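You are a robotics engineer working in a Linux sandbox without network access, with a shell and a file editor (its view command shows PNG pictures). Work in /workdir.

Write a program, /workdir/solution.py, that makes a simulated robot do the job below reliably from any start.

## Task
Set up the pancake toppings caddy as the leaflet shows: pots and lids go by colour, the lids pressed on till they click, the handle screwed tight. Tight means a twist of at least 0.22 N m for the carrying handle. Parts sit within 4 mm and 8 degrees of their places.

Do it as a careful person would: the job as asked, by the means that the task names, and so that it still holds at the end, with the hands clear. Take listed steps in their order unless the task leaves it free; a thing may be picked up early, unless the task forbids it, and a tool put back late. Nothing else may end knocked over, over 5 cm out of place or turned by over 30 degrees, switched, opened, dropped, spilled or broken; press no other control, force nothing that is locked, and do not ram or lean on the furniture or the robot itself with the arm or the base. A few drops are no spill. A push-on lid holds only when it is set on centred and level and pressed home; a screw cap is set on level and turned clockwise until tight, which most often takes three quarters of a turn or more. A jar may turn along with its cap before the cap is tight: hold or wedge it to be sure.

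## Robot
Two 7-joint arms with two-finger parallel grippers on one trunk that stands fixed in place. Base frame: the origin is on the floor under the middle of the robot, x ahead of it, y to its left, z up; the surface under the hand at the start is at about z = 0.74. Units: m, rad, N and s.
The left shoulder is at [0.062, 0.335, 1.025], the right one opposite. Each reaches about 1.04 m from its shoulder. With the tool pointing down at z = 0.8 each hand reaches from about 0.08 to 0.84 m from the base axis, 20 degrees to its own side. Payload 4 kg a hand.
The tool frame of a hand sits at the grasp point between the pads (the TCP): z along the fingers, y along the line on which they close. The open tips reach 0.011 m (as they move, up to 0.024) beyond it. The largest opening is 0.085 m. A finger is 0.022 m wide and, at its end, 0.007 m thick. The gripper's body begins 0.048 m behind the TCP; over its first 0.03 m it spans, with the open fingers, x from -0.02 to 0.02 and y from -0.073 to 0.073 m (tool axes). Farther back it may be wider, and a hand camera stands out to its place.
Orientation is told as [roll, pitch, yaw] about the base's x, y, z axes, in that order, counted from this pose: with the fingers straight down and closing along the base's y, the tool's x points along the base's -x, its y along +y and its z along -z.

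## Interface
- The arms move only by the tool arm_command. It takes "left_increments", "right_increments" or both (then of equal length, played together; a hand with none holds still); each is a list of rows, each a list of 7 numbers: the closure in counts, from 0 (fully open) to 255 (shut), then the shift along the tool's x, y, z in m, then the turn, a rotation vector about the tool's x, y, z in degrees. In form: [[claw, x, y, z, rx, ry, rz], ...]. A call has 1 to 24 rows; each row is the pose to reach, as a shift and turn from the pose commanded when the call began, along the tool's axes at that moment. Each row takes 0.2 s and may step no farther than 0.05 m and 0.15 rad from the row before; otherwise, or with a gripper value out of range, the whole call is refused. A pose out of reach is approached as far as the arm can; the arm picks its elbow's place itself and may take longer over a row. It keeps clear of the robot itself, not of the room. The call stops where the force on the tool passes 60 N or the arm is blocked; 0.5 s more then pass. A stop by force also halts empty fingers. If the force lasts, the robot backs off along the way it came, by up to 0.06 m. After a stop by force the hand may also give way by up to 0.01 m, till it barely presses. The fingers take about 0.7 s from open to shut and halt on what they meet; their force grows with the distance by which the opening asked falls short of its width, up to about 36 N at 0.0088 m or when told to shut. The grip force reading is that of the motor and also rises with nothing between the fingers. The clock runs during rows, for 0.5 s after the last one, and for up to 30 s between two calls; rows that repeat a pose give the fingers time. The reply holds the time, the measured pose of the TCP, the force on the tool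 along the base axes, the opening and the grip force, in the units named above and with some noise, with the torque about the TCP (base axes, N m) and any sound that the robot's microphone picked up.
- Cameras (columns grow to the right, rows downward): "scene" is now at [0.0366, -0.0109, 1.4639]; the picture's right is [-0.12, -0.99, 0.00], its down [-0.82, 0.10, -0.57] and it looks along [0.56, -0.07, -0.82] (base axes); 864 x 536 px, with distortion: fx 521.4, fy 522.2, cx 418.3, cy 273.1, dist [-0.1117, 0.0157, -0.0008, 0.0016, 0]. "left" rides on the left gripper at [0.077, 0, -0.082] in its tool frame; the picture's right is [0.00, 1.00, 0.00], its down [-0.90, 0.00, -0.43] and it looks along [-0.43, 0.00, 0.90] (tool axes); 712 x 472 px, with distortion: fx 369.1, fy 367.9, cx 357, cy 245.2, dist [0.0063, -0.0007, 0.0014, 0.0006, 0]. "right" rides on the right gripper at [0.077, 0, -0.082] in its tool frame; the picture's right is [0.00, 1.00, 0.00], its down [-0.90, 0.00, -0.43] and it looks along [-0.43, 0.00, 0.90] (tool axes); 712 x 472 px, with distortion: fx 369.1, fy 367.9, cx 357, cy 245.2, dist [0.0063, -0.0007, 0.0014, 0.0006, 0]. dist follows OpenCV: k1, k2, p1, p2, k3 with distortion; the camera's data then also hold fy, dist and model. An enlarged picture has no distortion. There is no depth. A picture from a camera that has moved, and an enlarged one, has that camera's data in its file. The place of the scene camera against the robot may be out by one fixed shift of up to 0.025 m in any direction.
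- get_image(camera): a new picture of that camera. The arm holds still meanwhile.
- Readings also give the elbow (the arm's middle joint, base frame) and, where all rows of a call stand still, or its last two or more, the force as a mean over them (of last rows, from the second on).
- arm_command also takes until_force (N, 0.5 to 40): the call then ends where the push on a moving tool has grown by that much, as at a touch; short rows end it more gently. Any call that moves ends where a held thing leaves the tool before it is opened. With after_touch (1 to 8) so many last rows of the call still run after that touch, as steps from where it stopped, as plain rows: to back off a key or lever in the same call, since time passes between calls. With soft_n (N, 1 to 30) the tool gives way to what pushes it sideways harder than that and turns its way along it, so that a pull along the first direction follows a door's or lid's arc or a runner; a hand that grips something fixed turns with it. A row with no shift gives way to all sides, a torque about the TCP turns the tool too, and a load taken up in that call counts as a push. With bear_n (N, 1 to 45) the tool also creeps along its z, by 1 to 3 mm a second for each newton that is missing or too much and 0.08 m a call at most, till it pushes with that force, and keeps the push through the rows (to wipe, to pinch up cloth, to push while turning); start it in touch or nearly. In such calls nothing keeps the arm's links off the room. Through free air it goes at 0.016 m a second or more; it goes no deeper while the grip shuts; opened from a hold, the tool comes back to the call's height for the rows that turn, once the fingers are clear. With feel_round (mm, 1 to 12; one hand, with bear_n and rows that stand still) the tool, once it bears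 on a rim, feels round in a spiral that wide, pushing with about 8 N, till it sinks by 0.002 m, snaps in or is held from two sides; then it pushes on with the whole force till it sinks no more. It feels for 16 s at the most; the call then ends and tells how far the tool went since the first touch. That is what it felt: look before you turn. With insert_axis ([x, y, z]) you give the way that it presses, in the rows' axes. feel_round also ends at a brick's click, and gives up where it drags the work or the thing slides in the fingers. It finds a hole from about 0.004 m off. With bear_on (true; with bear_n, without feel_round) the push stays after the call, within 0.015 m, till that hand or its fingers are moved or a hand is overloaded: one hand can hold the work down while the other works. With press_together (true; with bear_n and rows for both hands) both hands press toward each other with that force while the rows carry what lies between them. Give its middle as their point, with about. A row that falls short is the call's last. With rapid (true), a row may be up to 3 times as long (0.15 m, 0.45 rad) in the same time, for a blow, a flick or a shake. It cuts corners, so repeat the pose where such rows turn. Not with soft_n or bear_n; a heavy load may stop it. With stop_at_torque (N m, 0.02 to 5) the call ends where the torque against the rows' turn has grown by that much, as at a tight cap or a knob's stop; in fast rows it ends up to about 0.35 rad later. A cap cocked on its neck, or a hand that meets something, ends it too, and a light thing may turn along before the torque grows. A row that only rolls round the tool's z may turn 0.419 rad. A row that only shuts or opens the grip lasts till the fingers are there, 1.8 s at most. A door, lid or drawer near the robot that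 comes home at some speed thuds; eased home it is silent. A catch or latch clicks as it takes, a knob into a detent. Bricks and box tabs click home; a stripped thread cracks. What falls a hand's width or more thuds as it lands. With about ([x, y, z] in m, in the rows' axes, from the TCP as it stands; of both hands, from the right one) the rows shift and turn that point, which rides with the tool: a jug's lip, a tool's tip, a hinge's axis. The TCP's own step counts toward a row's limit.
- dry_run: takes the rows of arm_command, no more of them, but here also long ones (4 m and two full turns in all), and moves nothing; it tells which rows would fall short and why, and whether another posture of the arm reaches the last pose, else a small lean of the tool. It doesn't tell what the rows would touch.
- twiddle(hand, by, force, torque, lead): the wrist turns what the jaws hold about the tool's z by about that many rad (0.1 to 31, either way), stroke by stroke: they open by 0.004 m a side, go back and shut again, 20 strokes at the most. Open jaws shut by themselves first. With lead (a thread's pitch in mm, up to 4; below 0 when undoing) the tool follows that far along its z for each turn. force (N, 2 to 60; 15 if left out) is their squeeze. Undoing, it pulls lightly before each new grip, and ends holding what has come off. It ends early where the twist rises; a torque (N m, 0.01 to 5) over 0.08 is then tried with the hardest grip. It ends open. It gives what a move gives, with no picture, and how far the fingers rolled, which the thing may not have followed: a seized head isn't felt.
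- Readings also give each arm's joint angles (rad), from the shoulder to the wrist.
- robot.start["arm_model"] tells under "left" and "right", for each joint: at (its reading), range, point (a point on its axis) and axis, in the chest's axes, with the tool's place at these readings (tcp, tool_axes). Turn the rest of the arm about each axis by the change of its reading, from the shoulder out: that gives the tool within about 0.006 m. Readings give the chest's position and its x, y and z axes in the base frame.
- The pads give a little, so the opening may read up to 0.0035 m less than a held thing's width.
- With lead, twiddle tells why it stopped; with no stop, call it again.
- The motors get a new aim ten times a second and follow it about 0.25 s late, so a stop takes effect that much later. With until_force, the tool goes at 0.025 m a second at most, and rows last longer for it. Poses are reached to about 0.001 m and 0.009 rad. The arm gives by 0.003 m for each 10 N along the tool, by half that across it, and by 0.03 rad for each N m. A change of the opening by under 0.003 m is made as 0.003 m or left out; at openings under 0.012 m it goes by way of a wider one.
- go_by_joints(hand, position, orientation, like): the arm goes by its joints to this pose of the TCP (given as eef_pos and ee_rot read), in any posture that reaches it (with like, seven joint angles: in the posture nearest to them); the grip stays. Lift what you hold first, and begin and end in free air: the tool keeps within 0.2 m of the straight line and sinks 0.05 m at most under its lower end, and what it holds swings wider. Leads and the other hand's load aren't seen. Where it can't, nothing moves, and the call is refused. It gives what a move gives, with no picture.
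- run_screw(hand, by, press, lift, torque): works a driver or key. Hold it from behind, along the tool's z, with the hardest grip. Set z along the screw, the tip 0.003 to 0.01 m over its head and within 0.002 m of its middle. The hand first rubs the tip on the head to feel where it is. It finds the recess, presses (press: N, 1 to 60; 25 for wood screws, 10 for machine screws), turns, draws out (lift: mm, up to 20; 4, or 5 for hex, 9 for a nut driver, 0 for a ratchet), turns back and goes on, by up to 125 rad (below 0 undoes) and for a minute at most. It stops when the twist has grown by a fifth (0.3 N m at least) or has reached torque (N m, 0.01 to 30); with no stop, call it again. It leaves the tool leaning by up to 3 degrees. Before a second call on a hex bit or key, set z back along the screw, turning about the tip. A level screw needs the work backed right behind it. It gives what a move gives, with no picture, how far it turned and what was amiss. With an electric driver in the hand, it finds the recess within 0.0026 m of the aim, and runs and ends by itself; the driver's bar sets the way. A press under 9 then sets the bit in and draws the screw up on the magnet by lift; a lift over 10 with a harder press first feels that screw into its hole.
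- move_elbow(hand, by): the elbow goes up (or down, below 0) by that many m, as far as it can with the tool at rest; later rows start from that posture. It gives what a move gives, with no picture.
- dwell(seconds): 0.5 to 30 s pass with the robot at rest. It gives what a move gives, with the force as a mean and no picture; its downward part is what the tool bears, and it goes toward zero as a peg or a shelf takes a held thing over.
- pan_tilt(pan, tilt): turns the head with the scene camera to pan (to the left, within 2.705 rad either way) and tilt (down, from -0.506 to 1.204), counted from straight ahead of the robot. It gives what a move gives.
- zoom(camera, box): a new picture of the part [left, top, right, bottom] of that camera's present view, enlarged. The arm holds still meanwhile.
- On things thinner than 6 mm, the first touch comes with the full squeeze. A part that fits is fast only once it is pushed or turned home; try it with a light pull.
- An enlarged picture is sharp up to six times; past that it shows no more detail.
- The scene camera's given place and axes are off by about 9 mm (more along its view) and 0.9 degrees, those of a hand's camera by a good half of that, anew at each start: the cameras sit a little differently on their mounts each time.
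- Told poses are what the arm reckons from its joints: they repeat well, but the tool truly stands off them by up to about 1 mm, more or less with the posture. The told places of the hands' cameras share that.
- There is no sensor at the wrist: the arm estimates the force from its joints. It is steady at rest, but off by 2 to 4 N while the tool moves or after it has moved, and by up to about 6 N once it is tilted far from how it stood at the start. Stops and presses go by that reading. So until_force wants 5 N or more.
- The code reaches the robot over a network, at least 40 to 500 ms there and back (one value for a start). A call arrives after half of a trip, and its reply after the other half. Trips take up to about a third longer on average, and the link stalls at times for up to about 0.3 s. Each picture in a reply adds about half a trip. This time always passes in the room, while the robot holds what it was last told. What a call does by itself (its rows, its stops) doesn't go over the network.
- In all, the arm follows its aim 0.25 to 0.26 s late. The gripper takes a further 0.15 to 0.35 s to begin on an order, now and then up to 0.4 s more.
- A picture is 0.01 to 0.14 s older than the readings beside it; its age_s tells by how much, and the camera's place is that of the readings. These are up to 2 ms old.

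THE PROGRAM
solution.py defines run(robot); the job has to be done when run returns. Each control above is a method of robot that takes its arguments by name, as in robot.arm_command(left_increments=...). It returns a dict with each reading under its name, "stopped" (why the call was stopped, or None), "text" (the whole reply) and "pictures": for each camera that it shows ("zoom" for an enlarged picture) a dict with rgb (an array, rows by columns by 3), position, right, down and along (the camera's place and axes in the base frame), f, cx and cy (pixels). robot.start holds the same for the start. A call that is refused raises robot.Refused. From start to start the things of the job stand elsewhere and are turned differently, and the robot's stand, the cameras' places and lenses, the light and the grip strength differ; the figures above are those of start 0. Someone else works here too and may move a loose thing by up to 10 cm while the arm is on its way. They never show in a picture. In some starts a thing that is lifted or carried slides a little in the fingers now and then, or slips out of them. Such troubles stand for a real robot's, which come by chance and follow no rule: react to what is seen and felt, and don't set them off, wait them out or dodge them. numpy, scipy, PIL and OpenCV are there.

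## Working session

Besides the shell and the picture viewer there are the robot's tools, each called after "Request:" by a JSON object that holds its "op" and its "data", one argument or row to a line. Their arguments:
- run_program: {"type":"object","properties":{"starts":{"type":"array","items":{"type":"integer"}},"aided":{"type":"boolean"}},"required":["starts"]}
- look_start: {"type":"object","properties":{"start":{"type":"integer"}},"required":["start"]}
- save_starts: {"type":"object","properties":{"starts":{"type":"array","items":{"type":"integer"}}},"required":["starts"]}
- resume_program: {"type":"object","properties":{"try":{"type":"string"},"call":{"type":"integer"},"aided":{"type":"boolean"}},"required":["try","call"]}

Start 0 reads:
clock: 0.0
left_eef_pos: [0.4562, 0.0578, 1.0074]
left_ee_rot: [0.0, 0.0, 0.0]
left_ft_force: [0.0, 0.0, 0.0]
left_wrist_torque: [0.0, 0.0, 0.0]
left_finger_gap: 0.0853
left_grip_force: 0.0
left_joint angles: [0.349, 0.475, -0.4, 1.407, 0.185, 1.299, 2.384]
left_elbow: [0.2399, 0.2712, 1.4]
right_eef_pos: [0.4664, -0.4347, 1.0171]
right_ee_rot: [0.0, 0.0, 0.002]
right_ft_force: [0.0, 0.0, 0.0]
right_wrist_torque: [0.0, 0.0, 0.0]
right_finger_gap: 0.0853
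right_grip_force: 0.0
right_joint angles: [0.379, 0.367, 0.89, 1.627, -0.295, 1.288, -2.578]
right_elbow: [0.208, -0.2801, 1.4161]
chest position: [-0.0001, -0.0001, 1.0246]
chest axes: [[1.0, 0.0004, 0.0], [-0.0004, 1.0, 0.0], [0.0, 0.0, 1.0]]
head pan, tilt: [-0.119, 0.965]
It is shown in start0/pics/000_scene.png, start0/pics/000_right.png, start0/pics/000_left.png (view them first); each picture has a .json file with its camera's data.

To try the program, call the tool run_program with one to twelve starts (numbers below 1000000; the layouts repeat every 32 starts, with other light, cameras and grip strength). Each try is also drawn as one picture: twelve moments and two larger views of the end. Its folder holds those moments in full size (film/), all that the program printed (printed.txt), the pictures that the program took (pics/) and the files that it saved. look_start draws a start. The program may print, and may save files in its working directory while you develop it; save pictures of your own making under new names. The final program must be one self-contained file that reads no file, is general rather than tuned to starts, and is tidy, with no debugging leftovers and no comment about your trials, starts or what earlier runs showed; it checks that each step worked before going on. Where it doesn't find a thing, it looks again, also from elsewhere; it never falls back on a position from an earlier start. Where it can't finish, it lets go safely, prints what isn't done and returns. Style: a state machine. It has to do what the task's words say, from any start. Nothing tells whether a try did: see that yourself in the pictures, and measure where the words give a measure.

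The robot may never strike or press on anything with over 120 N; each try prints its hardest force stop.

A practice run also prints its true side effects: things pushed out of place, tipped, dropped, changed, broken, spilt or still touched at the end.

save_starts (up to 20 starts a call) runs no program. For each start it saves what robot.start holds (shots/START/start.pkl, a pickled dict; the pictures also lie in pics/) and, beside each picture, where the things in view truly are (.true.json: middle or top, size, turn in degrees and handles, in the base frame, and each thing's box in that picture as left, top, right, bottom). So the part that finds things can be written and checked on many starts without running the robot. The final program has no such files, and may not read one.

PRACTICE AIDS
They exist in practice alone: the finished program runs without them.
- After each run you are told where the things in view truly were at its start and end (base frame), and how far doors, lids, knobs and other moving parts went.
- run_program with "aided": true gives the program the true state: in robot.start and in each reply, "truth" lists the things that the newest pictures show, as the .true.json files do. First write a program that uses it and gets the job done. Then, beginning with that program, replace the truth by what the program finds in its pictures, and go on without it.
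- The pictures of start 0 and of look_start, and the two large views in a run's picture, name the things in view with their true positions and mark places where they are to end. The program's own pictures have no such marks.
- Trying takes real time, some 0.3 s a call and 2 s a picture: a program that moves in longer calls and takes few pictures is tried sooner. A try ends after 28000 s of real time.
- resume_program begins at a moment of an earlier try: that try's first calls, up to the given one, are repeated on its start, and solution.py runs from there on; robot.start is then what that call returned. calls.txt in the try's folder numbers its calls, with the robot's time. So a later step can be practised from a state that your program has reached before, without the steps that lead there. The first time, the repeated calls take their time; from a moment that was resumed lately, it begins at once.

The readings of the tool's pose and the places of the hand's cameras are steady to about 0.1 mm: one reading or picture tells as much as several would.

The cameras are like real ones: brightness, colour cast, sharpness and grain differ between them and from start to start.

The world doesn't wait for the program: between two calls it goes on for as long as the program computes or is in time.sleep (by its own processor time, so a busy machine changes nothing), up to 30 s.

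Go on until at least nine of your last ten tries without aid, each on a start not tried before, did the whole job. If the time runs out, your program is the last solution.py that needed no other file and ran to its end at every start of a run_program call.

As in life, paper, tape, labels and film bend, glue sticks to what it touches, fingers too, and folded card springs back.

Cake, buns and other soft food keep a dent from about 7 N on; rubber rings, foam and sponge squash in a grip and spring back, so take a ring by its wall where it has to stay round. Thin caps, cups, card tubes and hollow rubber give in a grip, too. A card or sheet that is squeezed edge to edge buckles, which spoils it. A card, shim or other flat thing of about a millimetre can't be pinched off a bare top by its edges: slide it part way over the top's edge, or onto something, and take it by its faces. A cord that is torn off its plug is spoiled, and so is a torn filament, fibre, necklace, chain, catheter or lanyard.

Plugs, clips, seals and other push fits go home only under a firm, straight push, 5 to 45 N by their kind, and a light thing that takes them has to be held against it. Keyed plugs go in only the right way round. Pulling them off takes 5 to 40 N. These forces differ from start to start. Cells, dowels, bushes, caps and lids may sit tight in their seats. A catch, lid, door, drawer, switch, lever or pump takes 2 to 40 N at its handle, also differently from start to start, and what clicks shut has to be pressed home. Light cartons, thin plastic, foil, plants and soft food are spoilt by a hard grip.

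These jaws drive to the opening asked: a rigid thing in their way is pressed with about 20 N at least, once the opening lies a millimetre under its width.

```bash
cd /workdir; ls -laR . | head -50; cat start0/pics/*.json; nproc; free -g; python3 -V
```

```text
.:
total 16
drwxr-xr-x  4 agent agent 4096 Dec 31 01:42 .
drwxr-xr-x 22 root  root  4096 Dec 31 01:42 ..
drwxr-xr-x  2 agent agent 4096 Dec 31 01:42 pics
drwxr-xr-x  3 agent agent 4096 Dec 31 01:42 start0

./pics:
total 8
drwxr-xr-x 2 agent agent 4096 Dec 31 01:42 .
drwxr-xr-x 4 agent agent 4096 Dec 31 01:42 ..

./start0:
total 12
drwxr-xr-x 3 agent agent 4096 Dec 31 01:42 .
drwxr-xr-x 4 agent agent 4096 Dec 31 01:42 ..
drwxr-xr-x 2 agent agent 4096 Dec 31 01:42 pics

./start0/pics:
total 1520
drwxr-xr-x 2 agent agent   4096 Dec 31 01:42 .
drwxr-xr-x 3 agent agent   4096 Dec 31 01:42 ..
-rw-r--r-- 1 agent agent    273 Jan  1  1970 000_left.json
-rw-r--r-- 1 agent agent 395769 Jan  1  1970 000_left.png
-rw-r--r-- 1 agent agent    276 Jan  1  1970 000_right.json
-rw-r--r-- 1 agent agent 391894 Jan  1  1970 000_right.png
-rw-r--r-- 1 agent agent    279 Jan  1  1970 000_scene.json
-rw-r--r-- 1 agent agent 741869 Jan  1  1970 000_scene.png
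{"position": [0.3788, 0.057, 1.0892], "right": [-0.0004, 1.0, -0.0001], "down": [0.9019, 0.0004, 0.4319], "along": [0.4319, 0.0001, -0.9019], "f": 369.1, "cx": 357.0, "cy": 245.2, "fy": 367.9, "dist": [0.0063, -0.0007, 0.0014, 0.0006, 0], "model": "radial", "age_s": 0.024}{"position": [0.3899, -0.4346, 1.0982], "right": [-0.0006, 1.0, -0.0005], "down": [0.9017, 0.0007, 0.4323], "along": [0.4323, -0.0001, -0.9017], "f": 369.1, "cx": 357.0, "cy": 245.2, "fy": 367.9, "dist": [0.0063, -0.0007, 0.0014, 0.0006, 0], "model": "radial", "age_s": 0.045}{"position": [0.0366, -0.0109, 1.4639], "right": [-0.1173, -0.9931, 0.0], "down": [-0.8168, 0.0965, -0.5688], "along": [0.5649, -0.0667, -0.8225], "f": 521.4, "cx": 418.3, "cy": 273.1, "fy": 522.2, "dist": [-0.1117, 0.0157, -0.0008, 0.0016, 0], "model": "radial", "age_s": 0.033}2
               total        used        free      shared  buff/cache   available
Mem:               3           0           3           0           0           3
Swap:              0           0           0
Python 3.13.15
```

View /workdir/start0/pics/000_scene.png

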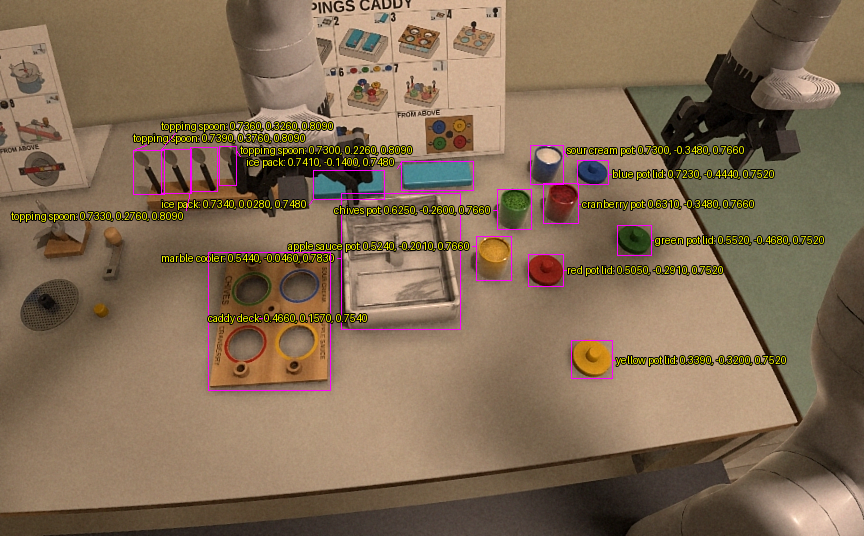

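View /workdir/start0/pics/000_right.png

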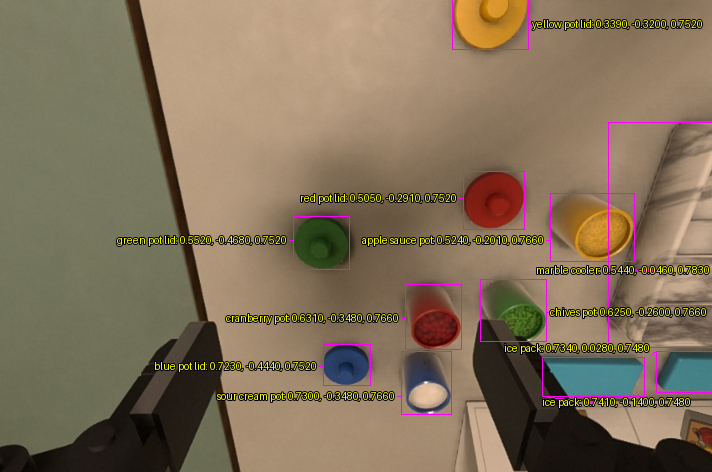

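View /workdir/start0/pics/000_left.png

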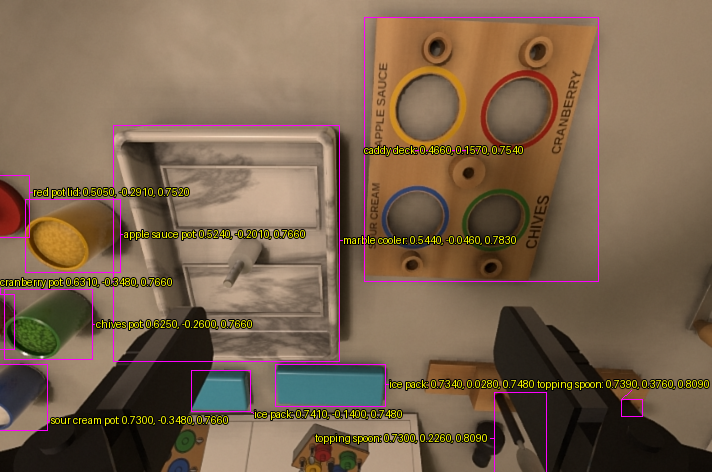

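Request:
{"op": "save_starts", "data": {
  "starts": [0,1,2,3,4,5,6,7,8,9,10,11,12,13,14,15]
}}

```text
shots/0: start.pkl, pics/000_scene.true.json, pics/000_right.true.json, pics/000_left.true.json
shots/1: start.pkl, pics/000_scene.true.json, pics/000_right.true.json, pics/000_left.true.json
shots/2: start.pkl, pics/000_scene.true.json, pics/000_right.true.json, pics/000_left.true.json
shots/3: start.pkl, pics/000_scene.true.json, pics/000_right.true.json, pics/000_left.true.json
shots/4: start.pkl, pics/000_scene.true.json, pics/000_right.true.json, pics/000_left.true.json
shots/5: start.pkl, pics/000_scene.true.json, pics/000_right.true.json, pics/000_left.true.json
shots/6: start.pkl, pics/000_scene.true.json, pics/000_right.true.json, pics/000_left.true.json
shots/7: start.pkl, pics/000_scene.true.json, pics/000_right.true.json, pics/000_left.true.json
shots/8: start.pkl, pics/000_scene.true.json, pics/000_right.true.json, pics/000_left.true.json
shots/9: start.pkl, pics/000_scene.true.json, pics/000_right.true.json, pics/000_left.true.json
shots/10: start.pkl, pics/000_scene.true.json, pics/000_right.true.json, pics/000_left.true.json
shots/11: start.pkl, pics/000_scene.true.json, pics/000_right.true.json, pics/000_left.true.json
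shots/12: start.pkl, pics/000_scene.true.json, pics/000_right.true.json, pics/000_left.true.json
shots/13: start.pkl, pics/000_scene.true.json, pics/000_right.true.json, pics/000_left.true.json
shots/14: start.pkl, pics/000_scene.true.json, pics/000_right.true.json, pics/000_left.true.json
shots/15: start.pkl, pics/000_scene.true.json, pics/000_right.true.json, pics/000_left.true.json
```

Request:
{"op": "look_start", "data": {
  "start": 1
}}

```text
clock: 0.0
left_eef_pos: [0.4485, 0.1007, 1.0506]
left_ee_rot: [0.0, 0.002, 0.0]
left_ft_force: [0.0, 0.0, 0.0]
left_wrist_torque: [0.0, 0.0, 0.0]
left_finger_gap: 0.0852
left_grip_force: 0.1
left_joint angles: [0.155, 0.405, -0.571, 1.403, 0.218, 1.398, 2.416]
left_elbow: [0.2209, 0.3109, 1.4129]
right_eef_pos: [0.4649, -0.2816, 1.0685]
right_ee_rot: [0.002, -0.002, 0.002]
right_ft_force: [0.0, 0.0, 0.0]
right_wrist_torque: [0.0, 0.0, 0.0]
right_finger_gap: 0.0852
right_grip_force: 0.1
right_joint angles: [-0.709, 0.578, -1.405, 1.489, 0.567, 1.548, 2.464]
right_elbow: [0.224, -0.4841, 1.3809]
chest position: [0.0, -0.0, 1.0248]
chest axes: [[1.0, 0.0004, 0.0], [-0.0004, 1.0, 0.0], [0.0, 0.0, 1.0]]
head pan, tilt: [-0.08, 0.949]
pictures: runs/002_start1/pics/000_scene.png, runs/002_start1/pics/000_right.png, runs/002_start1/pics/000_left.png
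```

```bash
cd /workdir; ls -R shots/0 runs; cat shots/0/pics/000_scene.true.json; python3 -c "
import pickle
d=pickle.load(open('shots/0/start.pkl','rb'))
for k,v in d.items():
    if k=='pictures':
        for c,p in v.items(): print(c,{a:(b if a!='rgb' else b.shape) for a,b in p.items()})
    else: print(k,repr(v))
"; pip list 2>/dev/null
```

```text
runs:
002_start1

runs/002_start1:
pics

runs/002_start1/pics:
000_left.json
000_left.png
000_right.json
000_right.png
000_scene.json
000_scene.png

shots/0:
pics
start.pkl

shots/0/pics:
000_left.json
000_left.png
000_left.true.json
000_right.json
000_right.png
000_right.true.json
000_scene.json
000_scene.png
000_scene.true.json
{"time_s": 0.0, "things": [{"name": "marble cooler", "centre": [0.544, -0.046, 0.783], "size": [0.23, 0.172, 0.086], "yaw": 0.0, "tilt": 0, "foot_top_z": [0.74, 0.826], "box": [341, 193, 460, 329]}, {"name": "ice pack", "centre": [0.734, 0.028, 0.748], "size": [0.054, 0.13, 0.017], "yaw": -2.0, "tilt": 0, "foot_top_z": [0.74, 0.757], "box": [313, 170, 384, 199]}, {"name": "ice pack", "centre": [0.741, -0.14, 0.748], "size": [0.054, 0.13, 0.017], "yaw": -2.0, "tilt": 0, "foot_top_z": [0.74, 0.757], "box": [401, 161, 473, 190]}, {"name": "sour cream pot", "centre": [0.73, -0.348, 0.766], "size": [0.052, 0.052, 0.052], "yaw": -145.0, "tilt": 0, "foot_top_z": [0.74, 0.792], "box": [530, 145, 563, 184]}, {"name": "apple sauce pot", "centre": [0.524, -0.201, 0.766], "size": [0.052, 0.052, 0.052], "yaw": -114.0, "tilt": 0, "foot_top_z": [0.74, 0.792], "box": [476, 236, 511, 280]}, {"name": "chives pot", "centre": [0.625, -0.26, 0.766], "size": [0.052, 0.052, 0.052], "yaw": -74.0, "tilt": 0, "foot_top_z": [0.74, 0.792], "box": [497, 189, 531, 229]}, {"name": "cranberry pot", "centre": [0.631, -0.348, 0.766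], "size": [0.052, 0.052, 0.052], "yaw": 116.0, "tilt": 0, "foot_top_z": [0.74, 0.792], "box": [543, 183, 578, 223]}, {"name": "caddy deck", "centre": [0.466, 0.157, 0.754], "size": [0.23, 0.172, 0.029], "yaw": 178.0, "tilt": 0, "foot_top_z": [0.74, 0.769], "box": [208, 252, 330, 390]}, {"name": "topping spoon", "centre": [0.739, 0.376, 0.809], "size": [0.024, 0.011, 0.122], "yaw": -94.0, "tilt": 0, "foot_top_z": [0.748, 0.87], "box": [133, 150, 164, 194]}, {"name": "topping spoon", "centre": [0.736, 0.326, 0.809], "size": [0.024, 0.011, 0.122], "yaw": -94.0, "tilt": 0, "foot_top_z": [0.748, 0.87], "box": [161, 149, 191, 193]}, {"name": "topping spoon", "centre": [0.733, 0.276, 0.809], "size": [0.024, 0.011, 0.122], "yaw": -94.0, "tilt": 0, "foot_top_z": [0.748, 0.87], "box": [190, 147, 217, 191]}, {"name": "topping spoon", "centre": [0.73, 0.226, 0.809], "size": [0.024, 0.011, 0.122], "yaw": -94.0, "tilt": 0, "foot_top_z": [0.748, 0.87], "box": [219, 146, 236, 185]}, {"name": "blue pot lid", "centre": [0.723, -0.444, 0.752], "size": [0.06, 0.06, 0.024], "yaw": -70.0, "tilt": 0, "foot_top_z": [0.74, 0.764], "box": [577, 160, 608, 184]}, {"name": "yellow pot lid", "centre": [0.339, -0.32, 0.752], "size": [0.06, 0.06, 0.024], "yaw": 121.0, "tilt": 0, "foot_top_z": [0.74, 0.764], "box": [571, 340, 612, 378]}, {"name": "green pot lid", "centre": [0.552, -0.468, 0.752], "size": [0.06, 0.06, 0.024], "yaw": 172.0, "tilt": 0, "foot_top_z": [0.74, 0.764], "box": [617, 225, 651, 255]}, {"name": "red pot lid", "centre": [0.505, -0.291, 0.752], "size": [0.06, 0.06, 0.024], "yaw": 77.0, "tilt": 0, "foot_top_z": [0.74, 0.764], "box": [528, 254, 563, 286]}]}stopped None
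text 'clock: 0.0\nleft_eef_pos: [0.4562, 0.0578, 1.0074]\nleft_ee_rot: [0.0, 0.0, 0.0]\nleft_ft_force: [0.0, 0.0, 0.0]\nleft_wrist_torque: [0.0, 0.0, 0.0]\nleft_finger_gap: 0.0853\nleft_grip_force: 0.0\nleft_joint angles: [0.349, 0.475, -0.4, 1.407, 0.185, 1.299, 2.384]\nleft_elbow: [0.2399, 0.2712, 1.4]\nright_eef_pos: [0.4664, -0.4347, 1.0171]\nright_ee_rot: [0.0, 0.0, 0.002]\nright_ft_force: [0.0, 0.0, 0.0]\nright_wrist_torque: [0.0, 0.0, 0.0]\nright_finger_gap: 0.0853\nright_grip_force: 0.0\nright_joint angles: [0.379, 0.367, 0.89, 1.627, -0.295, 1.288, -2.578]\nright_elbow: [0.208, -0.2801, 1.4161]\nchest position: [-0.0001, -0.0001, 1.0246]\nchest axes: [[1.0, 0.0004, 0.0], [-0.0004, 1.0, 0.0], [0.0, 0.0, 1.0]]\nhead pan, tilt: [-0.119, 0.965]'
clock 0.0
left_eef_pos [0.4562, 0.0578, 1.0074]
left_ee_rot [0.0, 0.0, 0.0]
left_ft_force [0.0, 0.0, 0.0]
left_wrist_torque [0.0, 0.0, 0.0]
left_finger_gap 0.0853
left_grip_force 0.0
left_joint angles [0.349, 0.475, -0.4, 1.407, 0.185, 1.299, 2.384]
left_elbow [0.2399, 0.2712, 1.4]
right_eef_pos [0.4664, -0.4347, 1.0171]
right_ee_rot [0.0, 0.0, 0.002]
right_ft_force [0.0, 0.0, 0.0]
right_wrist_torque [0.0, 0.0, 0.0]
right_finger_gap 0.0853
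right_grip_force 0.0
right_joint angles [0.379, 0.367, 0.89, 1.627, -0.295, 1.288, -2.578]
right_elbow [0.208, -0.2801, 1.4161]
chest position [-0.0001, -0.0001, 1.0246]
chest axes [[1.0, 0.0004, 0.0], [-0.0004, 1.0, 0.0], [0.0, 0.0, 1.0]]
head pan, tilt [-0.119, 0.965]
scene {'position': array([ 0.0366, -0.0109,  1.4639]), 'right': array([-0.1173, -0.9931,  0.    ]), 'down': array([-0.8168,  0.0965, -0.5688]), 'along': array([ 0.5649, -0.0667, -0.8225]), 'f': 521.4, 'cx': 418.3, 'cy': 273.1, 'fy': 522.2, 'dist': array([-0.1117,  0.0157, -0.0008,  0.0016,  0.    ]), 'model': 'radial', 'age_s': 0.033, 'rgb': (536, 864, 3)}
right {'position': array([ 0.3899, -0.4346,  1.0982]), 'right': array([-6.e-04,  1.e+00, -5.e-04]), 'down': array([9.017e-01, 7.000e-04, 4.323e-01]), 'along': array([ 4.323e-01, -1.000e-04, -9.017e-01]), 'f': 369.1, 'cx': 357.0, 'cy': 245.2, 'fy': 367.9, 'dist': array([ 0.0063, -0.0007,  0.0014,  0.0006,  0.    ]), 'model': 'radial', 'age_s': 0.045, 'rgb': (472, 712, 3)}
left {'position': array([0.3788, 0.057 , 1.0892]), 'right': array([-4.e-04,  1.e+00, -1.e-04]), 'down': array([9.019e-01, 4.000e-04, 4.319e-01]), 'along': array([ 4.319e-01,  1.000e-04, -9.019e-01]), 'f': 369.1, 'cx': 357.0, 'cy': 245.2, 'fy': 367.9, 'dist': array([ 0.0063, -0.0007,  0.0014,  0.0006,  0.    ]), 'model': 'radial', 'age_s': 0.024, 'rgb': (472, 712, 3)}
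arm_model {'left': {'at': [0.34837, 0.47386, -0.39898, 1.40621, 0.185, 1.29818, 2.3836], 'range': [[-3.05433, 3.05433], [-2.19911, 2.19911], [-3.05433, 3.05433], [0.03491, 2.53073], [-3.05433, 3.05433], [-2.04204, 2.04204], [-3.05433, 3.05433]], 'point': [[0.06, 0.33, -0.1284], [0.0618, 0.3351, 0.0], [0.1543, 0.3083, 0.1872], [0.2404, 0.2707, 0.3755], [0.3822, 0.128, 0.3206], [0.4562, 0.0578, 0.2921], [0.4561, 0.0576, 0.1246]], 'axis': [[0.0, 0.0, -1.0], [0.3413, 0.9399, 0.0], [0.4289, -0.1558, 0.8898], [0.6395, 0.7481, -0.1773], [0.6997, -0.6618, -0.269], [0.6872, 0.7265, -0.0001], [0.0001, -0.0002, -1.0]], 'slides': [False, False, False, False, False, False, False], 'tcp': [0.4561, 0.0576, -0.0174], 'tool_axes': [[-1.0, -0.0004, -0.0001], [-0.0004, 1.0, -0.0002], [0.0001, -0.0002, -1.0]]}, 'right': {'at': [0.37839, 0.36704, 0.89012, 1.627, -0.29479, 1.2884, -2.57855], 'range': [[-3.05433, 3.05433], [-2.19911, 2.19911], [-3.05433, 3.05433], [0.03491, 2.53073], [-3.05433, 3.05433], [-2.04204, 2.04204], [-3.05433, 3.05433]], 'point': [[0.06, -0.33, -0.1284], [0.062, -0.335, 0.0], [0.1345, -0.313, 0.1964], [0.2075, -0.2797, 0.391], [0.3797, -0.381, 0.3313], [0.4659, -0.435, 0.3018], [0.4662, -0.435, 0.1344]], 'axis': [[0.0, 0.0, 1.0], [-0.3694, 0.9293, 0.0], [-0.3335, -0.1326, -0.9334], [0.4417, 0.8527, -0.2789], [-0.8129, 0.5119, 0.2779], [0.5329, 0.8462, 0.0002], [-0.0009, 0.0003, 1.0]], 'slides': [False, False, False, False, False, False, False], 'tcp': [0.4663, -0.435, -0.0077], 'tool_axes': [[-1.0, -0.0009, -0.0009], [-0.0009, 1.0, -0.0003], [0.0009, -0.0003, -1.0]]}}
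```

View /workdir/runs/002_start1/pics/000_scene.png

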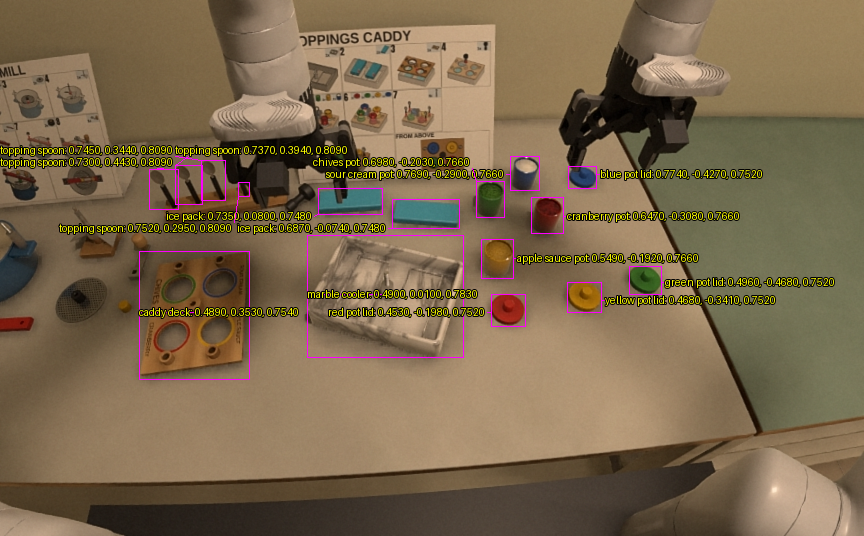

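```bash
mkdir -p /workdir/dev && cd /workdir && cat > dev/base.py <<'EOF'
import numpy as np, cv2, pickle
from scipy.spatial.transform import Rotation as Rot
R0 = np.diag([-1.0, 1.0, -1.0])
def rot_of(rpy): return Rot.from_euler('xyz', rpy).as_matrix() @ R0
def down(yaw, pitch=0.0, roll=0.0): return Rot.from_euler('z', yaw).as_matrix() @ Rot.from_euler('xy', [roll, pitch]).as_matrix() @ R0
class Bot:
    def __init__(s, robot):
        s.r = robot; s.last = robot.start
        s.p = {h: np.array(robot.start[h+'_eef_pos']) for h in ('left','right')}
        s.R = {h: rot_of(robot.start[h+'_ee_rot']) for h in ('left','right')}
        s.claw = {'left':0,'right':0}
    def move(s, h, p, R=None, claw=None, step=0.045, rstep=0.14, hold=0, **kw):
        p = np.array(p, float); R = s.R[h] if R is None else R
        if claw is not None: s.claw[h] = claw
        while True:
            d = s.R[h].T @ (p - s.p[h]); w = Rot.from_matrix(s.R[h].T @ R).as_rotvec()
            n = max(1, int(np.ceil(max(np.linalg.norm(d)/step, np.linalg.norm(w)/rstep))))
            m = min(n, 24-hold)
            rows = [[s.claw[h], *(d*i/n), *np.degrees(w*i/n)] for i in range(1, m+1)]
            rows = [[float(x) for x in r] for r in rows]
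            if m == n: rows += [rows[-1]]*hold
            s.last = s.r.arm_command(**{h+'_increments': rows}, **kw)
            if s.last['stopped']:
                print('STOP', s.last['stopped'])
                s.p[h] = np.array(s.last[h+'_eef_pos']); s.R[h] = rot_of(s.last[h+'_ee_rot'])
                return s.last
            s.p[h] = s.p[h] + s.R[h] @ d*m/n; s.R[h] = s.R[h] @ Rot.from_rotvec(w*m/n).as_matrix()
            if m == n: return s.last
EOF
cat dev/base.py > solution.py; cat >> solution.py <<'EOF'
def run(robot):
    b = Bot(robot)
    r = b.move('left', [0.35, 0.55, 1.1])
    print(r['text']); print(r.keys(), r['pictures'].keys())
    r = b.move('right', [0.35, -0.55, 1.1])
    r = robot.get_image(camera='scene')
    print(r['text']); print(r.get('truth'))
    r = robot.pan_tilt(pan=-0.05, tilt=0.7)
    print(r['text']); print(r['pictures'].keys())
    r = robot.get_image(camera='scene')
    r = robot.zoom(camera='scene', box=[260, 100, 560, 320])
    print(r['text']); print({k:v for k,v in r['pictures']['zoom'].items() if k!='rgb'}, r['pictures']['zoom']['rgb'].shape)
    r = robot.pan_tilt(pan=0.0, tilt=0.95)
    r = robot.get_image(camera='scene')
EOF
```

```text
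(no output)
```

Request:
{"op": "run_program", "data": {
  "starts": [0],
  "aided": true
}}

```text
start 0: the program ran to its end; ended at 10 s after 8 calls; force stops 0; side effects: none; picture: runs/003_start0/film.png
truly, at the start (base frame, m): marble cooler middle [0.544, -0.046, 0.783], turned 0.0 degrees; ice pack middle [0.734, 0.028, 0.748], turned -2.0 degrees; ice pack middle [0.741, -0.14, 0.748], turned -2.0 degrees; sour cream pot middle [0.73, -0.348, 0.766], turned -145.0 degrees; apple sauce pot middle [0.524, -0.201, 0.766], turned -114.0 degrees; chives pot middle [0.625, -0.26, 0.766], turned -74.0 degrees; cranberry pot middle [0.631, -0.348, 0.766], turned 116.0 degrees; caddy deck middle [0.466, 0.157, 0.754], turned 178.0 degrees; topping spoon middle [0.739, 0.376, 0.809], turned -94.0 degrees; topping spoon middle [0.736, 0.326, 0.809], turned -94.0 degrees; topping spoon middle [0.733, 0.276, 0.809], turned -94.0 degrees; topping spoon middle [0.73, 0.226, 0.809], turned -94.0 degrees; blue pot lid middle [0.723, -0.444, 0.752], turned -70.0 degrees; yellow pot lid middle [0.339, -0.32, 0.752], turned 121.0 degrees; green pot lid middle [0.552, -0.468, 0.752], turned 172.0 degrees; red pot lid middle [0.505, -0.291, 0.752], turned 77.0 degrees
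truly, at the end (base frame, m): marble cooler middle [0.544, -0.046, 0.783], turned 0.0 degrees; ice pack middle [0.734, 0.028, 0.748], turned -2.0 degrees; ice pack middle [0.741, -0.14, 0.748], turned -2.0 degrees; sour cream pot middle [0.73, -0.348, 0.766], turned -145.0 degrees; apple sauce pot middle [0.524, -0.201, 0.766], turned -114.0 degrees; chives pot middle [0.625, -0.26, 0.766], turned -74.0 degrees; cranberry pot middle [0.631, -0.348, 0.766], turned 116.0 degrees; caddy deck middle [0.466, 0.157, 0.754], turned 178.0 degrees; topping spoon middle [0.739, 0.376, 0.809], turned -94.0 degrees; topping spoon middle [0.736, 0.326, 0.809], turned -94.0 degrees; topping spoon middle [0.733, 0.276, 0.809], turned -94.0 degrees; topping spoon middle [0.73, 0.226, 0.809], turned -94.0 degrees; blue pot lid middle [0.723, -0.444, 0.752], turned -70.0 degrees; yellow pot lid middle [0.339, -0.32, 0.752], turned 121.0 degrees; green pot lid middle [0.552, -0.468, 0.752], turned 172.0 degrees; red pot lid middle [0.505, -0.291, 0.752], turned 77.0 degrees
92]}, {'name': 'cranberry pot', 'centre': [0.631, -0.348, 0.766], 'size': [0.052, 0.052, 0.052], 'yaw': 116.0, 'tilt': 0, 'foot_top_z': [0.74, 0.792]}, {'name': 'caddy deck', 'centre': [0.466, 0.157, 0.754], 'size': [0.23, 0.172, 0.029], 'yaw': 178.0, 'tilt': 0, 'foot_top_z': [0.74, 0.769]}, {'name': 'topping spoon', 'centre': [0.739, 0.376, 0.809], 'size': [0.024, 0.011, 0.122], 'yaw': -94.0, 'tilt': 0, 'foot_top_z': [0.748, 0.87]}, {'name': 'topping spoon', 'centre': [0.736, 0.326, 0.809], 'size': [0.024, 0.011, 0.122], 'yaw': -94.0, 'tilt': 0, 'foot_top_z': [0.748, 0.87]}, {'name': 'topping spoon', 'centre': [0.733, 0.276, 0.809], 'size': [0.024, 0.011, 0.122], 'yaw': -94.0, 'tilt': 0, 'foot_top_z': [0.748, 0.87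]}, {'name': 'topping spoon', 'centre': [0.73, 0.226, 0.809], 'size': [0.024, 0.011, 0.122], 'yaw': -94.0, 'tilt': 0, 'foot_top_z': [0.748, 0.87]}, {'name': 'blue pot lid', 'centre': [0.723, -0.444, 0.752], 'size': [0.06, 0.06, 0.024], 'yaw': -70.0, 'tilt': 0, 'foot_top_z': [0.74, 0.764]}, {'name': 'yellow pot lid', 'centre': [0.339, -0.32, 0.752], 'size': [0.06, 0.06, 0.024], 'yaw': 121.0, 'tilt': 0, 'foot_top_z': [0.74, 0.764]}, {'name': 'green pot lid', 'centre': [0.552, -0.468, 0.752], 'size': [0.06, 0.06, 0.024], 'yaw': 172.0, 'tilt': 0, 'foot_top_z': [0.74, 0.764]}, {'name': 'red pot lid', 'centre': [0.505, -0.291, 0.752], 'size': [0.06, 0.06, 0.024], 'yaw': 77.0, 'tilt': 0, 'foot_top_z': [0.74, 0.764]}]
clock: 8.3
left_eef_pos: [0.3502, 0.5489, 1.1001]
left_ee_rot: [0.0, 0.0, 0.0]
left_ft_force: [-0.5, -0.6, 0.3]
left_wrist_torque: [0.08, 0.17, -0.03]
left_finger_gap: 0.0853
left_grip_force: 0.0
left_joint angles: [-1.597, 0.651, -1.737, 1.527, 0.648, 1.705, 3.06]
left_elbow: [0.041, 0.5787, 1.3631]
right_eef_pos: [0.3507, -0.5501, 1.0992]
right_ee_rot: [0.0, -0.002, 0.002]
right_ft_force: [1.3, 0.0, -0.1]
right_wrist_torque: [0.13, 0.3, -0.05]
right_finger_gap: 0.0853
right_grip_force: 0.0
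right_joint angles: [0.183, 0.161, 1.002, 1.58, -0.136, 1.475, -2.316]
right_elbow: [0.1329, -0.325, 1.4391]
chest position: [-0.0001, -0.0001, 1.0246]
chest axes: [[1.0, 0.0, 0.0], [0.0, 1.0, 0.0], [0.0, 0.0, 1.0]]
head pan, tilt: [-0.052, 0.702]
dict_keys([])
2.40 times; it has an f, cx and cy of its own
{'position': array([ 0.0575, -0.006 ,  1.4913]), 'right': array([-0.053 , -0.9986,  0.    ]), 'down': array([-0.6451,  0.0342, -0.7633]), 'along': array([ 0.7622, -0.0404, -0.646 ]), 'f': 1249.4, 'cx': 453.4, 'cy': 423.8, 'age_s': 0.03} (538, 864, 3)
```

```bash
cd /workdir; ls -R runs/003_start0; cat runs/003_start0/calls.txt; cut -c1-600 runs/003_start0/printed.txt | head -50
```

```text
runs/003_start0:
calls.txt
film
film.png
pics
printed.txt
solution.py

runs/003_start0/film:
00_0s.png
01_0s.png
02_7s.png
03_7s.png
04_7s.png
05_7s.png
06_8s.png
07_8s.png
08_10s.png
09_10s.png
10_10s.png
11_10s.png

runs/003_start0/pics:
000_left.json
000_left.png
000_right.json
000_right.png
000_scene.json
000_scene.png
004_scene.json
004_scene.png
006_scene.json
006_scene.png
007_zoom.json
007_zoom.png
009_scene.json
009_scene.png
1 4.7 s arm_command
2 7.0 s arm_command
3 7.1 s get_image
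4 8.3 s pan_tilt
5 8.4 s get_image
6 8.5 s zoom
7 9.7 s pan_tilt
8 9.8 s get_image
clock: 4.7
left_eef_pos: [0.3503, 0.5488, 1.1001]
left_ee_rot: [0.0, 0.0, 0.0]
left_ft_force: [-0.2, -0.5, 0.3]
left_wrist_torque: [0.01, 0.05, 0.09]
left_finger_gap: 0.0853
left_grip_force: 0.0
left_joint angles: [-1.595, 0.651, -1.737, 1.527, 0.648, 1.705, 3.06]
left_elbow: [0.041, 0.5789, 1.364]
right_eef_pos: [0.4663, -0.435, 1.0171]
right_ee_rot: [0.0, -0.002, 0.002]
right_ft_force: [0.1, 0.5, -0.7]
right_wrist_torque: [0.04, 0.16, 0.06]
right_finger_gap: 0.0853
right_grip_force: 0.1
right_joint angles: [0.379, 0.367, 0.89, 1.627, -0.295, 1.288, -2.578]
right_elbow: [0.2071, -0.2801, 1.416]
left joints allow a turn about the tool's z of: [0.349, -6.283]
chest position: [-0.0001, -0.0001, 1.0246]
chest axes: [[1.0, 0.0, 0.0], [0.0, 1.0, 0.0], [0.0, 0.0, 1.0]]
head pan, tilt: [-0.119, 0.965]
dict_keys(['stopped', 'text', 'clock', 'left_eef_pos', 'left_ee_rot', 'left_ft_force', 'left_wrist_torque', 'left_finger_gap', 'left_grip_force', 'left_joint angles', 'left_elbow', 'right_eef_pos', 'right_ee_rot', 'right_ft_force', 'right_wrist_torque', 'right_finger_gap', 'right_grip_force', 'right_joint angles', 'right_elbow', "left joints allow a turn about the tool's z of", 'chest position', 'chest axes', 'head pan, tilt', 'truth', 'pictures']) dict_keys([])
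taken
[{'name': 'marble cooler', 'centre': [0.544, -0.046, 0.783], 'size': [0.23, 0.172, 0.086], 'yaw': 0.0, 'tilt': 0, 'foot_top_z': [0.74, 0.826]}, {'name': 'ice pack', 'centre': [0.734, 0.028, 0.748], 'size': [0.054, 0.13, 0.017], 'yaw': -2.0, 'tilt': 0, 'foot_top_z': [0.74, 0.757]}, {'name': 'ice pack', 'centre': [0.741, -0.14, 0.748], 'size': [0.054, 0.13, 0.017], 'yaw': -2.0, 'tilt': 0, 'foot_top_z': [0.74, 0.757]}, {'name': 'sour cream pot', 'centre': [0.73, -0.348, 0.766], 'size': [0.052, 0.052, 0.052], 'yaw': -145.0, 'tilt': 0, 'foot_top_z': [0.74, 0.792]}, {'name': 'apple sauce pot', 'cent
clock: 8.3
left_eef_pos: [0.3502, 0.5489, 1.1001]
left_ee_rot: [0.0, 0.0, 0.0]
left_ft_force: [-0.5, -0.6, 0.3]
left_wrist_torque: [0.08, 0.17, -0.03]
left_finger_gap: 0.0853
left_grip_force: 0.0
left_joint angles: [-1.597, 0.651, -1.737, 1.527, 0.648, 1.705, 3.06]
left_elbow: [0.041, 0.5787, 1.3631]
right_eef_pos: [0.3507, -0.5501, 1.0992]
right_ee_rot: [0.0, -0.002, 0.002]
right_ft_force: [1.3, 0.0, -0.1]
right_wrist_torque: [0.13, 0.3, -0.05]
right_finger_gap: 0.0853
right_grip_force: 0.0
right_joint angles: [0.183, 0.161, 1.002, 1.58, -0.136, 1.475, -2.316]
right_elbow: [0.1329, -0.325, 1.4391]
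chest position: [-0.0001, -0.0001, 1.0246]
chest axes: [[1.0, 0.0, 0.0], [0.0, 1.0, 0.0], [0.0, 0.0, 1.0]]
head pan, tilt: [-0.052, 0.702]
dict_keys([])
2.40 times; it has an f, cx and cy of its own
{'position': array([ 0.0575, -0.006 ,  1.4913]), 'right': array([-0.053 , -0.9986,  0.    ]), 'down': array([-0.6451,  0.0342, -0.7633]), 'along': array([ 0.7622, -0.0404, -0.646 ]), 'f': 1249.4, 'cx': 453.4, 'cy': 423.8, 'age_s': 0.03} (538, 864, 3)
```

View /workdir/runs/003_start0/film.png

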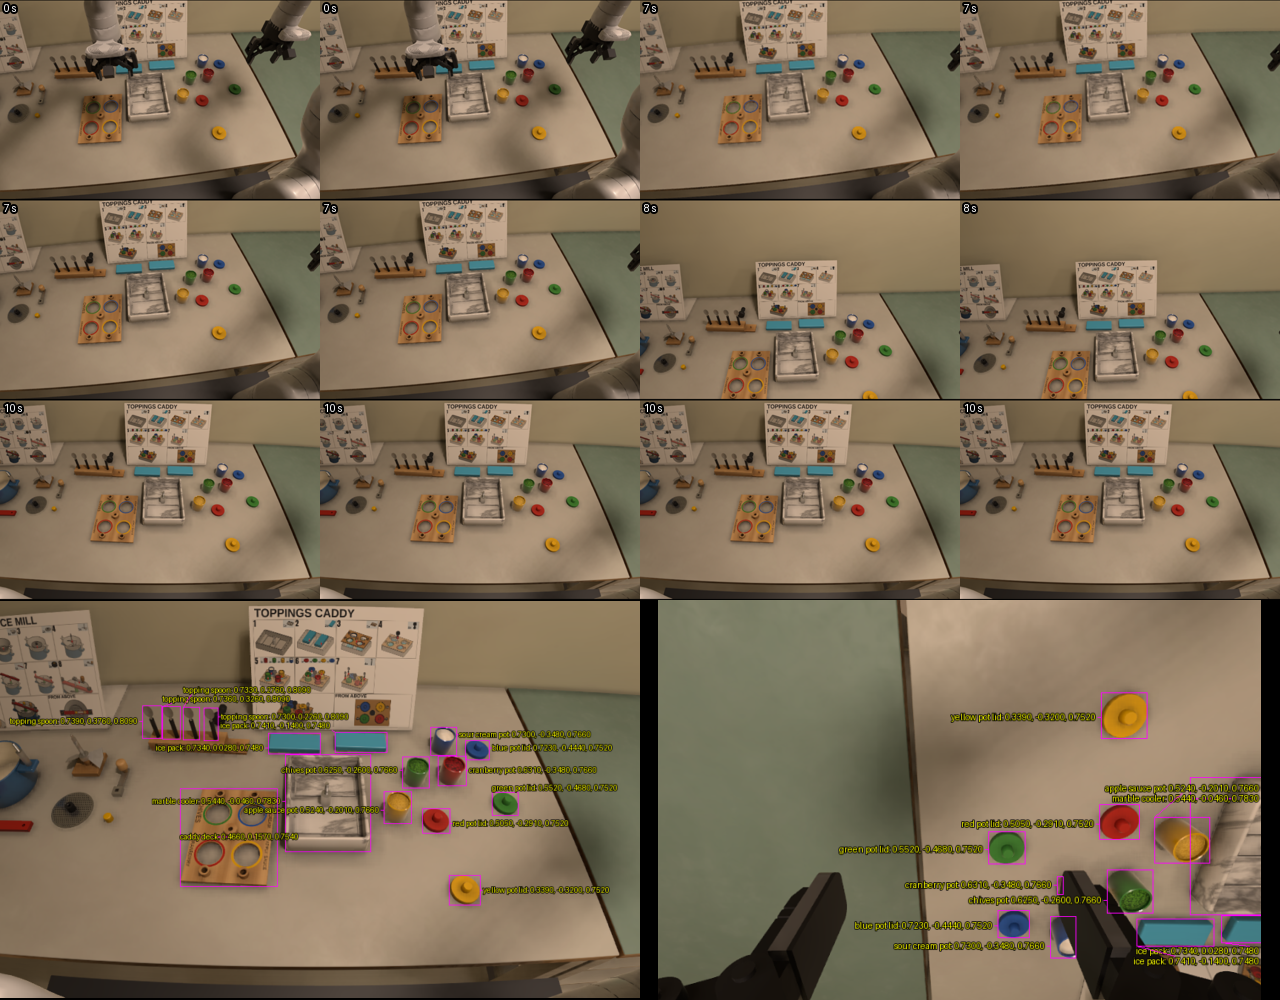

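View /workdir/runs/003_start0/pics/007_zoom.png

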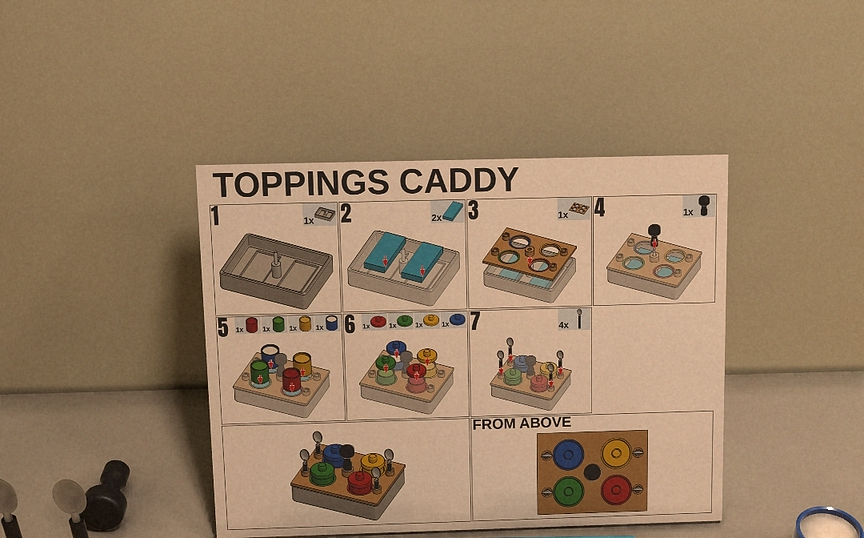

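View /workdir/runs/003_start0/pics/009_scene.png

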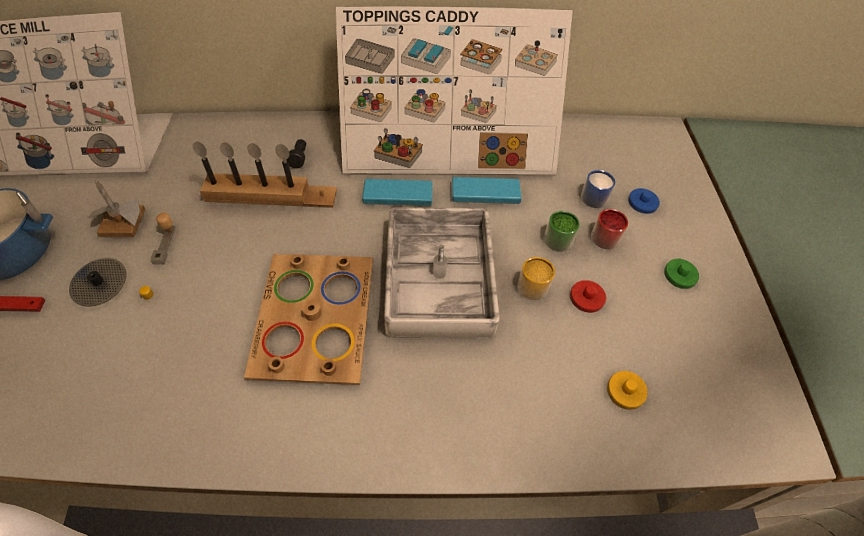

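```bash
cd /workdir; cat > dev/mont.py <<'EOF'
import sys, cv2, numpy as np
def mont(files, cols, out, scale=1.0, crop=None, labels=None):
    ims=[]
    for i,f in enumerate(files):
        im=cv2.imread(f) if isinstance(f,str) else f
        if crop: im=im[crop[1]:crop[3],crop[0]:crop[2]]
        im=cv2.resize(im,None,fx=scale,fy=scale,interpolation=cv2.INTER_AREA if scale<1 else cv2.INTER_CUBIC)
        t = labels[i] if labels else (f[-28:] if isinstance(f,str) else str(i))
        cv2.putText(im,t,(3,14),0,0.45,(0,255,255),1)
        ims.append(im)
    h=max(i.shape[0] for i in ims); w=max(i.shape[1] for i in ims)
    rows=(len(ims)+cols-1)//cols
    M=np.zeros((rows*h,cols*w,3),np.uint8)
    for k,im in enumerate(ims): M[k//cols*h:k//cols*h+im.shape[0],k%cols*w:k%cols*w+im.shape[1]]=im
    cv2.imwrite(out,M)
if __name__=='__main__':
    mont(sys.argv[4:],int(sys.argv[2]),sys.argv[1],float(sys.argv[3]))
EOF
python3 dev/mont.py /tmp/m1.png 3 0.72 shots/{2,3,4,5,6,7,8,9,10}/pics/000_scene.png
python3 - <<'EOF'
import json,glob
for s in range(16):
    T={}
    for c in ['scene','left','right']:
        for t in json.load(open(f'/workdir/shots/{s}/pics/000_{c}.true.json'))['things']:
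            T[(t['name'],tuple(t['centre']))]=t
    print(s,'; '.join(f"{t['name']} {t['centre']} y{t['yaw']} t{t['tilt']}" + (str(t['size']) if 'andle' in t['name'] else '') for t in T.values() if not ('pot' in t['name'] or 'spoon' in t['name'])))
    print('    spoon', [ (t['centre'],t['yaw']) for t in T.values() if 'spoon' in t['name']][::3])
EOF
```

```text
0 marble cooler [0.544, -0.046, 0.783] y0.0 t0; ice pack [0.734, 0.028, 0.748] y-2.0 t0; ice pack [0.741, -0.14, 0.748] y-2.0 t0; caddy deck [0.466, 0.157, 0.754] y178.0 t0
    spoon [([0.739, 0.376, 0.809], -94.0), ([0.73, 0.226, 0.809], -94.0)]
1 marble cooler [0.49, 0.01, 0.783] y69.0 t0; ice pack [0.735, 0.08, 0.748] y0.0 t0; ice pack [0.687, -0.074, 0.748] y170.0 t0; caddy deck [0.489, 0.353, 0.754] y-174.0 t0
    spoon [([0.73, 0.443, 0.809], -81.0), ([0.752, 0.295, 0.809], -81.0)]
2 marble cooler [0.524, 0.068, 0.783] y-172.0 t0; ice pack [0.708, -0.039, 0.748] y-176.0 t0; ice pack [0.785, -0.03, 0.748] y0.0 t0; caddy deck [0.456, 0.318, 0.754] y78.0 t0
    spoon [([0.691, 0.481, 0.809], -90.0), ([0.69, 0.331, 0.809], -90.0)]
3 marble cooler [0.582, -0.031, 0.783] y-102.0 t0; ice pack [0.735, 0.087, 0.748] y0.0 t0; ice pack [0.735, -0.08, 0.748] y0.0 t0; caddy deck [0.466, 0.266, 0.754] y18.0 t0
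    spoon [([0.745, 0.436, 0.809], -87.0), ([0.752, 0.286, 0.809], -87.0)]
4 marble cooler [0.384, -0.169, 0.783] y49.0 t0; ice pack [0.69, -0.061, 0.748] y86.0 t0; ice pack [0.696, -0.195, 0.748] y67.0 t0; caddy deck [0.479, 0.152, 0.754] y38.0 t0
    spoon [([0.729, 0.304, 0.809], -92.0), ([0.724, 0.154, 0.809], -92.0)]
5 marble cooler [0.53, -0.109, 0.783] y4.0 t0; ice pack [0.735, 0.03, 0.748] y0.0 t0; ice pack [0.719, -0.152, 0.748] y177.0 t0; caddy deck [0.408, 0.212, 0.754] y-139.0 t0
    spoon [([0.696, 0.372, 0.809], -83.0), ([0.715, 0.224, 0.809], -83.0)]
6 marble cooler [0.552, -0.034, 0.783] y9.0 t0; ice pack [0.725, 0.096, 0.748] y0.0 t0; ice pack [0.735, -0.08, 0.748] y0.0 t0; caddy deck [0.487, 0.25, 0.754] y108.0 t0
    spoon [([0.731, 0.428, 0.809], -90.0), ([0.732, 0.278, 0.809], -90.0)]
7 marble cooler [0.451, -0.018, 0.783] y26.0 t0; ice pack [0.729, 0.069, 0.748] y3.0 t0; ice pack [0.652, 0.063, 0.748] y-178.0 t0; caddy deck [0.456, 0.259, 0.754] y-78.0 t0
    spoon [([0.699, 0.443, 0.809], -90.0), ([0.698, 0.293, 0.809], -90.0)]
8 marble cooler [0.554, 0.0, 0.783] y-176.0 t0; ice pack [0.749, 0.07, 0.748] y5.0 t0; ice pack [0.721, -0.082, 0.748] y2.0 t0; caddy deck [0.444, 0.3, 0.754] y132.0 t0
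    spoon [([0.66, 0.398, 0.809], -83.0), ([0.677, 0.249, 0.809], -83.0)]
9 marble cooler [0.587, 0.028, 0.783] y-96.0 t0; ice pack [0.74, 0.183, 0.748] y0.0 t0; ice pack [0.741, -0.014, 0.748] y-2.0 t0; caddy deck [0.472, 0.365, 0.754] y26.0 t0
    spoon [([0.667, 0.398, 0.809], -93.0), ([0.658, 0.248, 0.809], -93.0)]
10 marble cooler [0.537, 0.06, 0.783] y175.0 t0; ice pack [0.718, 0.183, 0.748] y13.0 t0; ice pack [0.744, 0.019, 0.748] y3.0 t0; caddy deck [0.425, 0.379, 0.754] y69.0 t0
    spoon [([0.694, 0.531, 0.809], -79.0), ([0.723, 0.384, 0.809], -79.0)]
11 marble cooler [0.501, -0.019, 0.783] y-162.0 t0; ice pack [0.715, 0.072, 0.748] y-12.0 t0; ice pack [0.735, -0.08, 0.748] y0.0 t0; caddy deck [0.415, 0.259, 0.754] y97.0 t0
    spoon [([0.666, 0.419, 0.809], -77.0), ([0.7, 0.273, 0.809], -77.0)]
12 marble cooler [0.467, 0.053, 0.783] y30.0 t0; ice pack [0.72, 0.143, 0.748] y15.0 t0; ice pack [0.704, -0.034, 0.748] y-25.0 t0; caddy deck [0.478, 0.316, 0.754] y7.0 t0
    spoon [([0.661, 0.495, 0.809], -85.0), ([0.675, 0.345, 0.809], -85.0)]
13 marble cooler [0.511, 0.027, 0.783] y142.0 t0; ice pack [0.725, 0.123, 0.748] y175.0 t0; ice pack [0.703, -0.031, 0.748] y-3.0 t0; caddy deck [0.451, 0.336, 0.754] y-94.0 t0
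    spoon [([0.728, 0.455, 0.809], -88.0), ([0.732, 0.305, 0.809], -88.0)]
14 marble cooler [0.555, -0.077, 0.783] y90.0 t0; ice pack [0.898, 0.244, 0.748] y-19.0 t0; ice pack [0.726, -0.069, 0.748] y-4.0 t0; caddy deck [0.456, 0.26, 0.754] y80.0 t0
    spoon [([0.713, 0.363, 0.809], -92.0), ([0.708, 0.213, 0.809], -92.0)]
15 marble cooler [0.571, -0.047, 0.783] y90.0 t0; ice pack [0.549, 0.181, 0.748] y82.0 t0; ice pack [0.725, 0.04, 0.748] y9.0 t0; caddy deck [0.493, 0.338, 0.754] y10.0 t0
    spoon [([0.702, 0.442, 0.809], -91.0), ([0.701, 0.292, 0.809], -91.0)]
```

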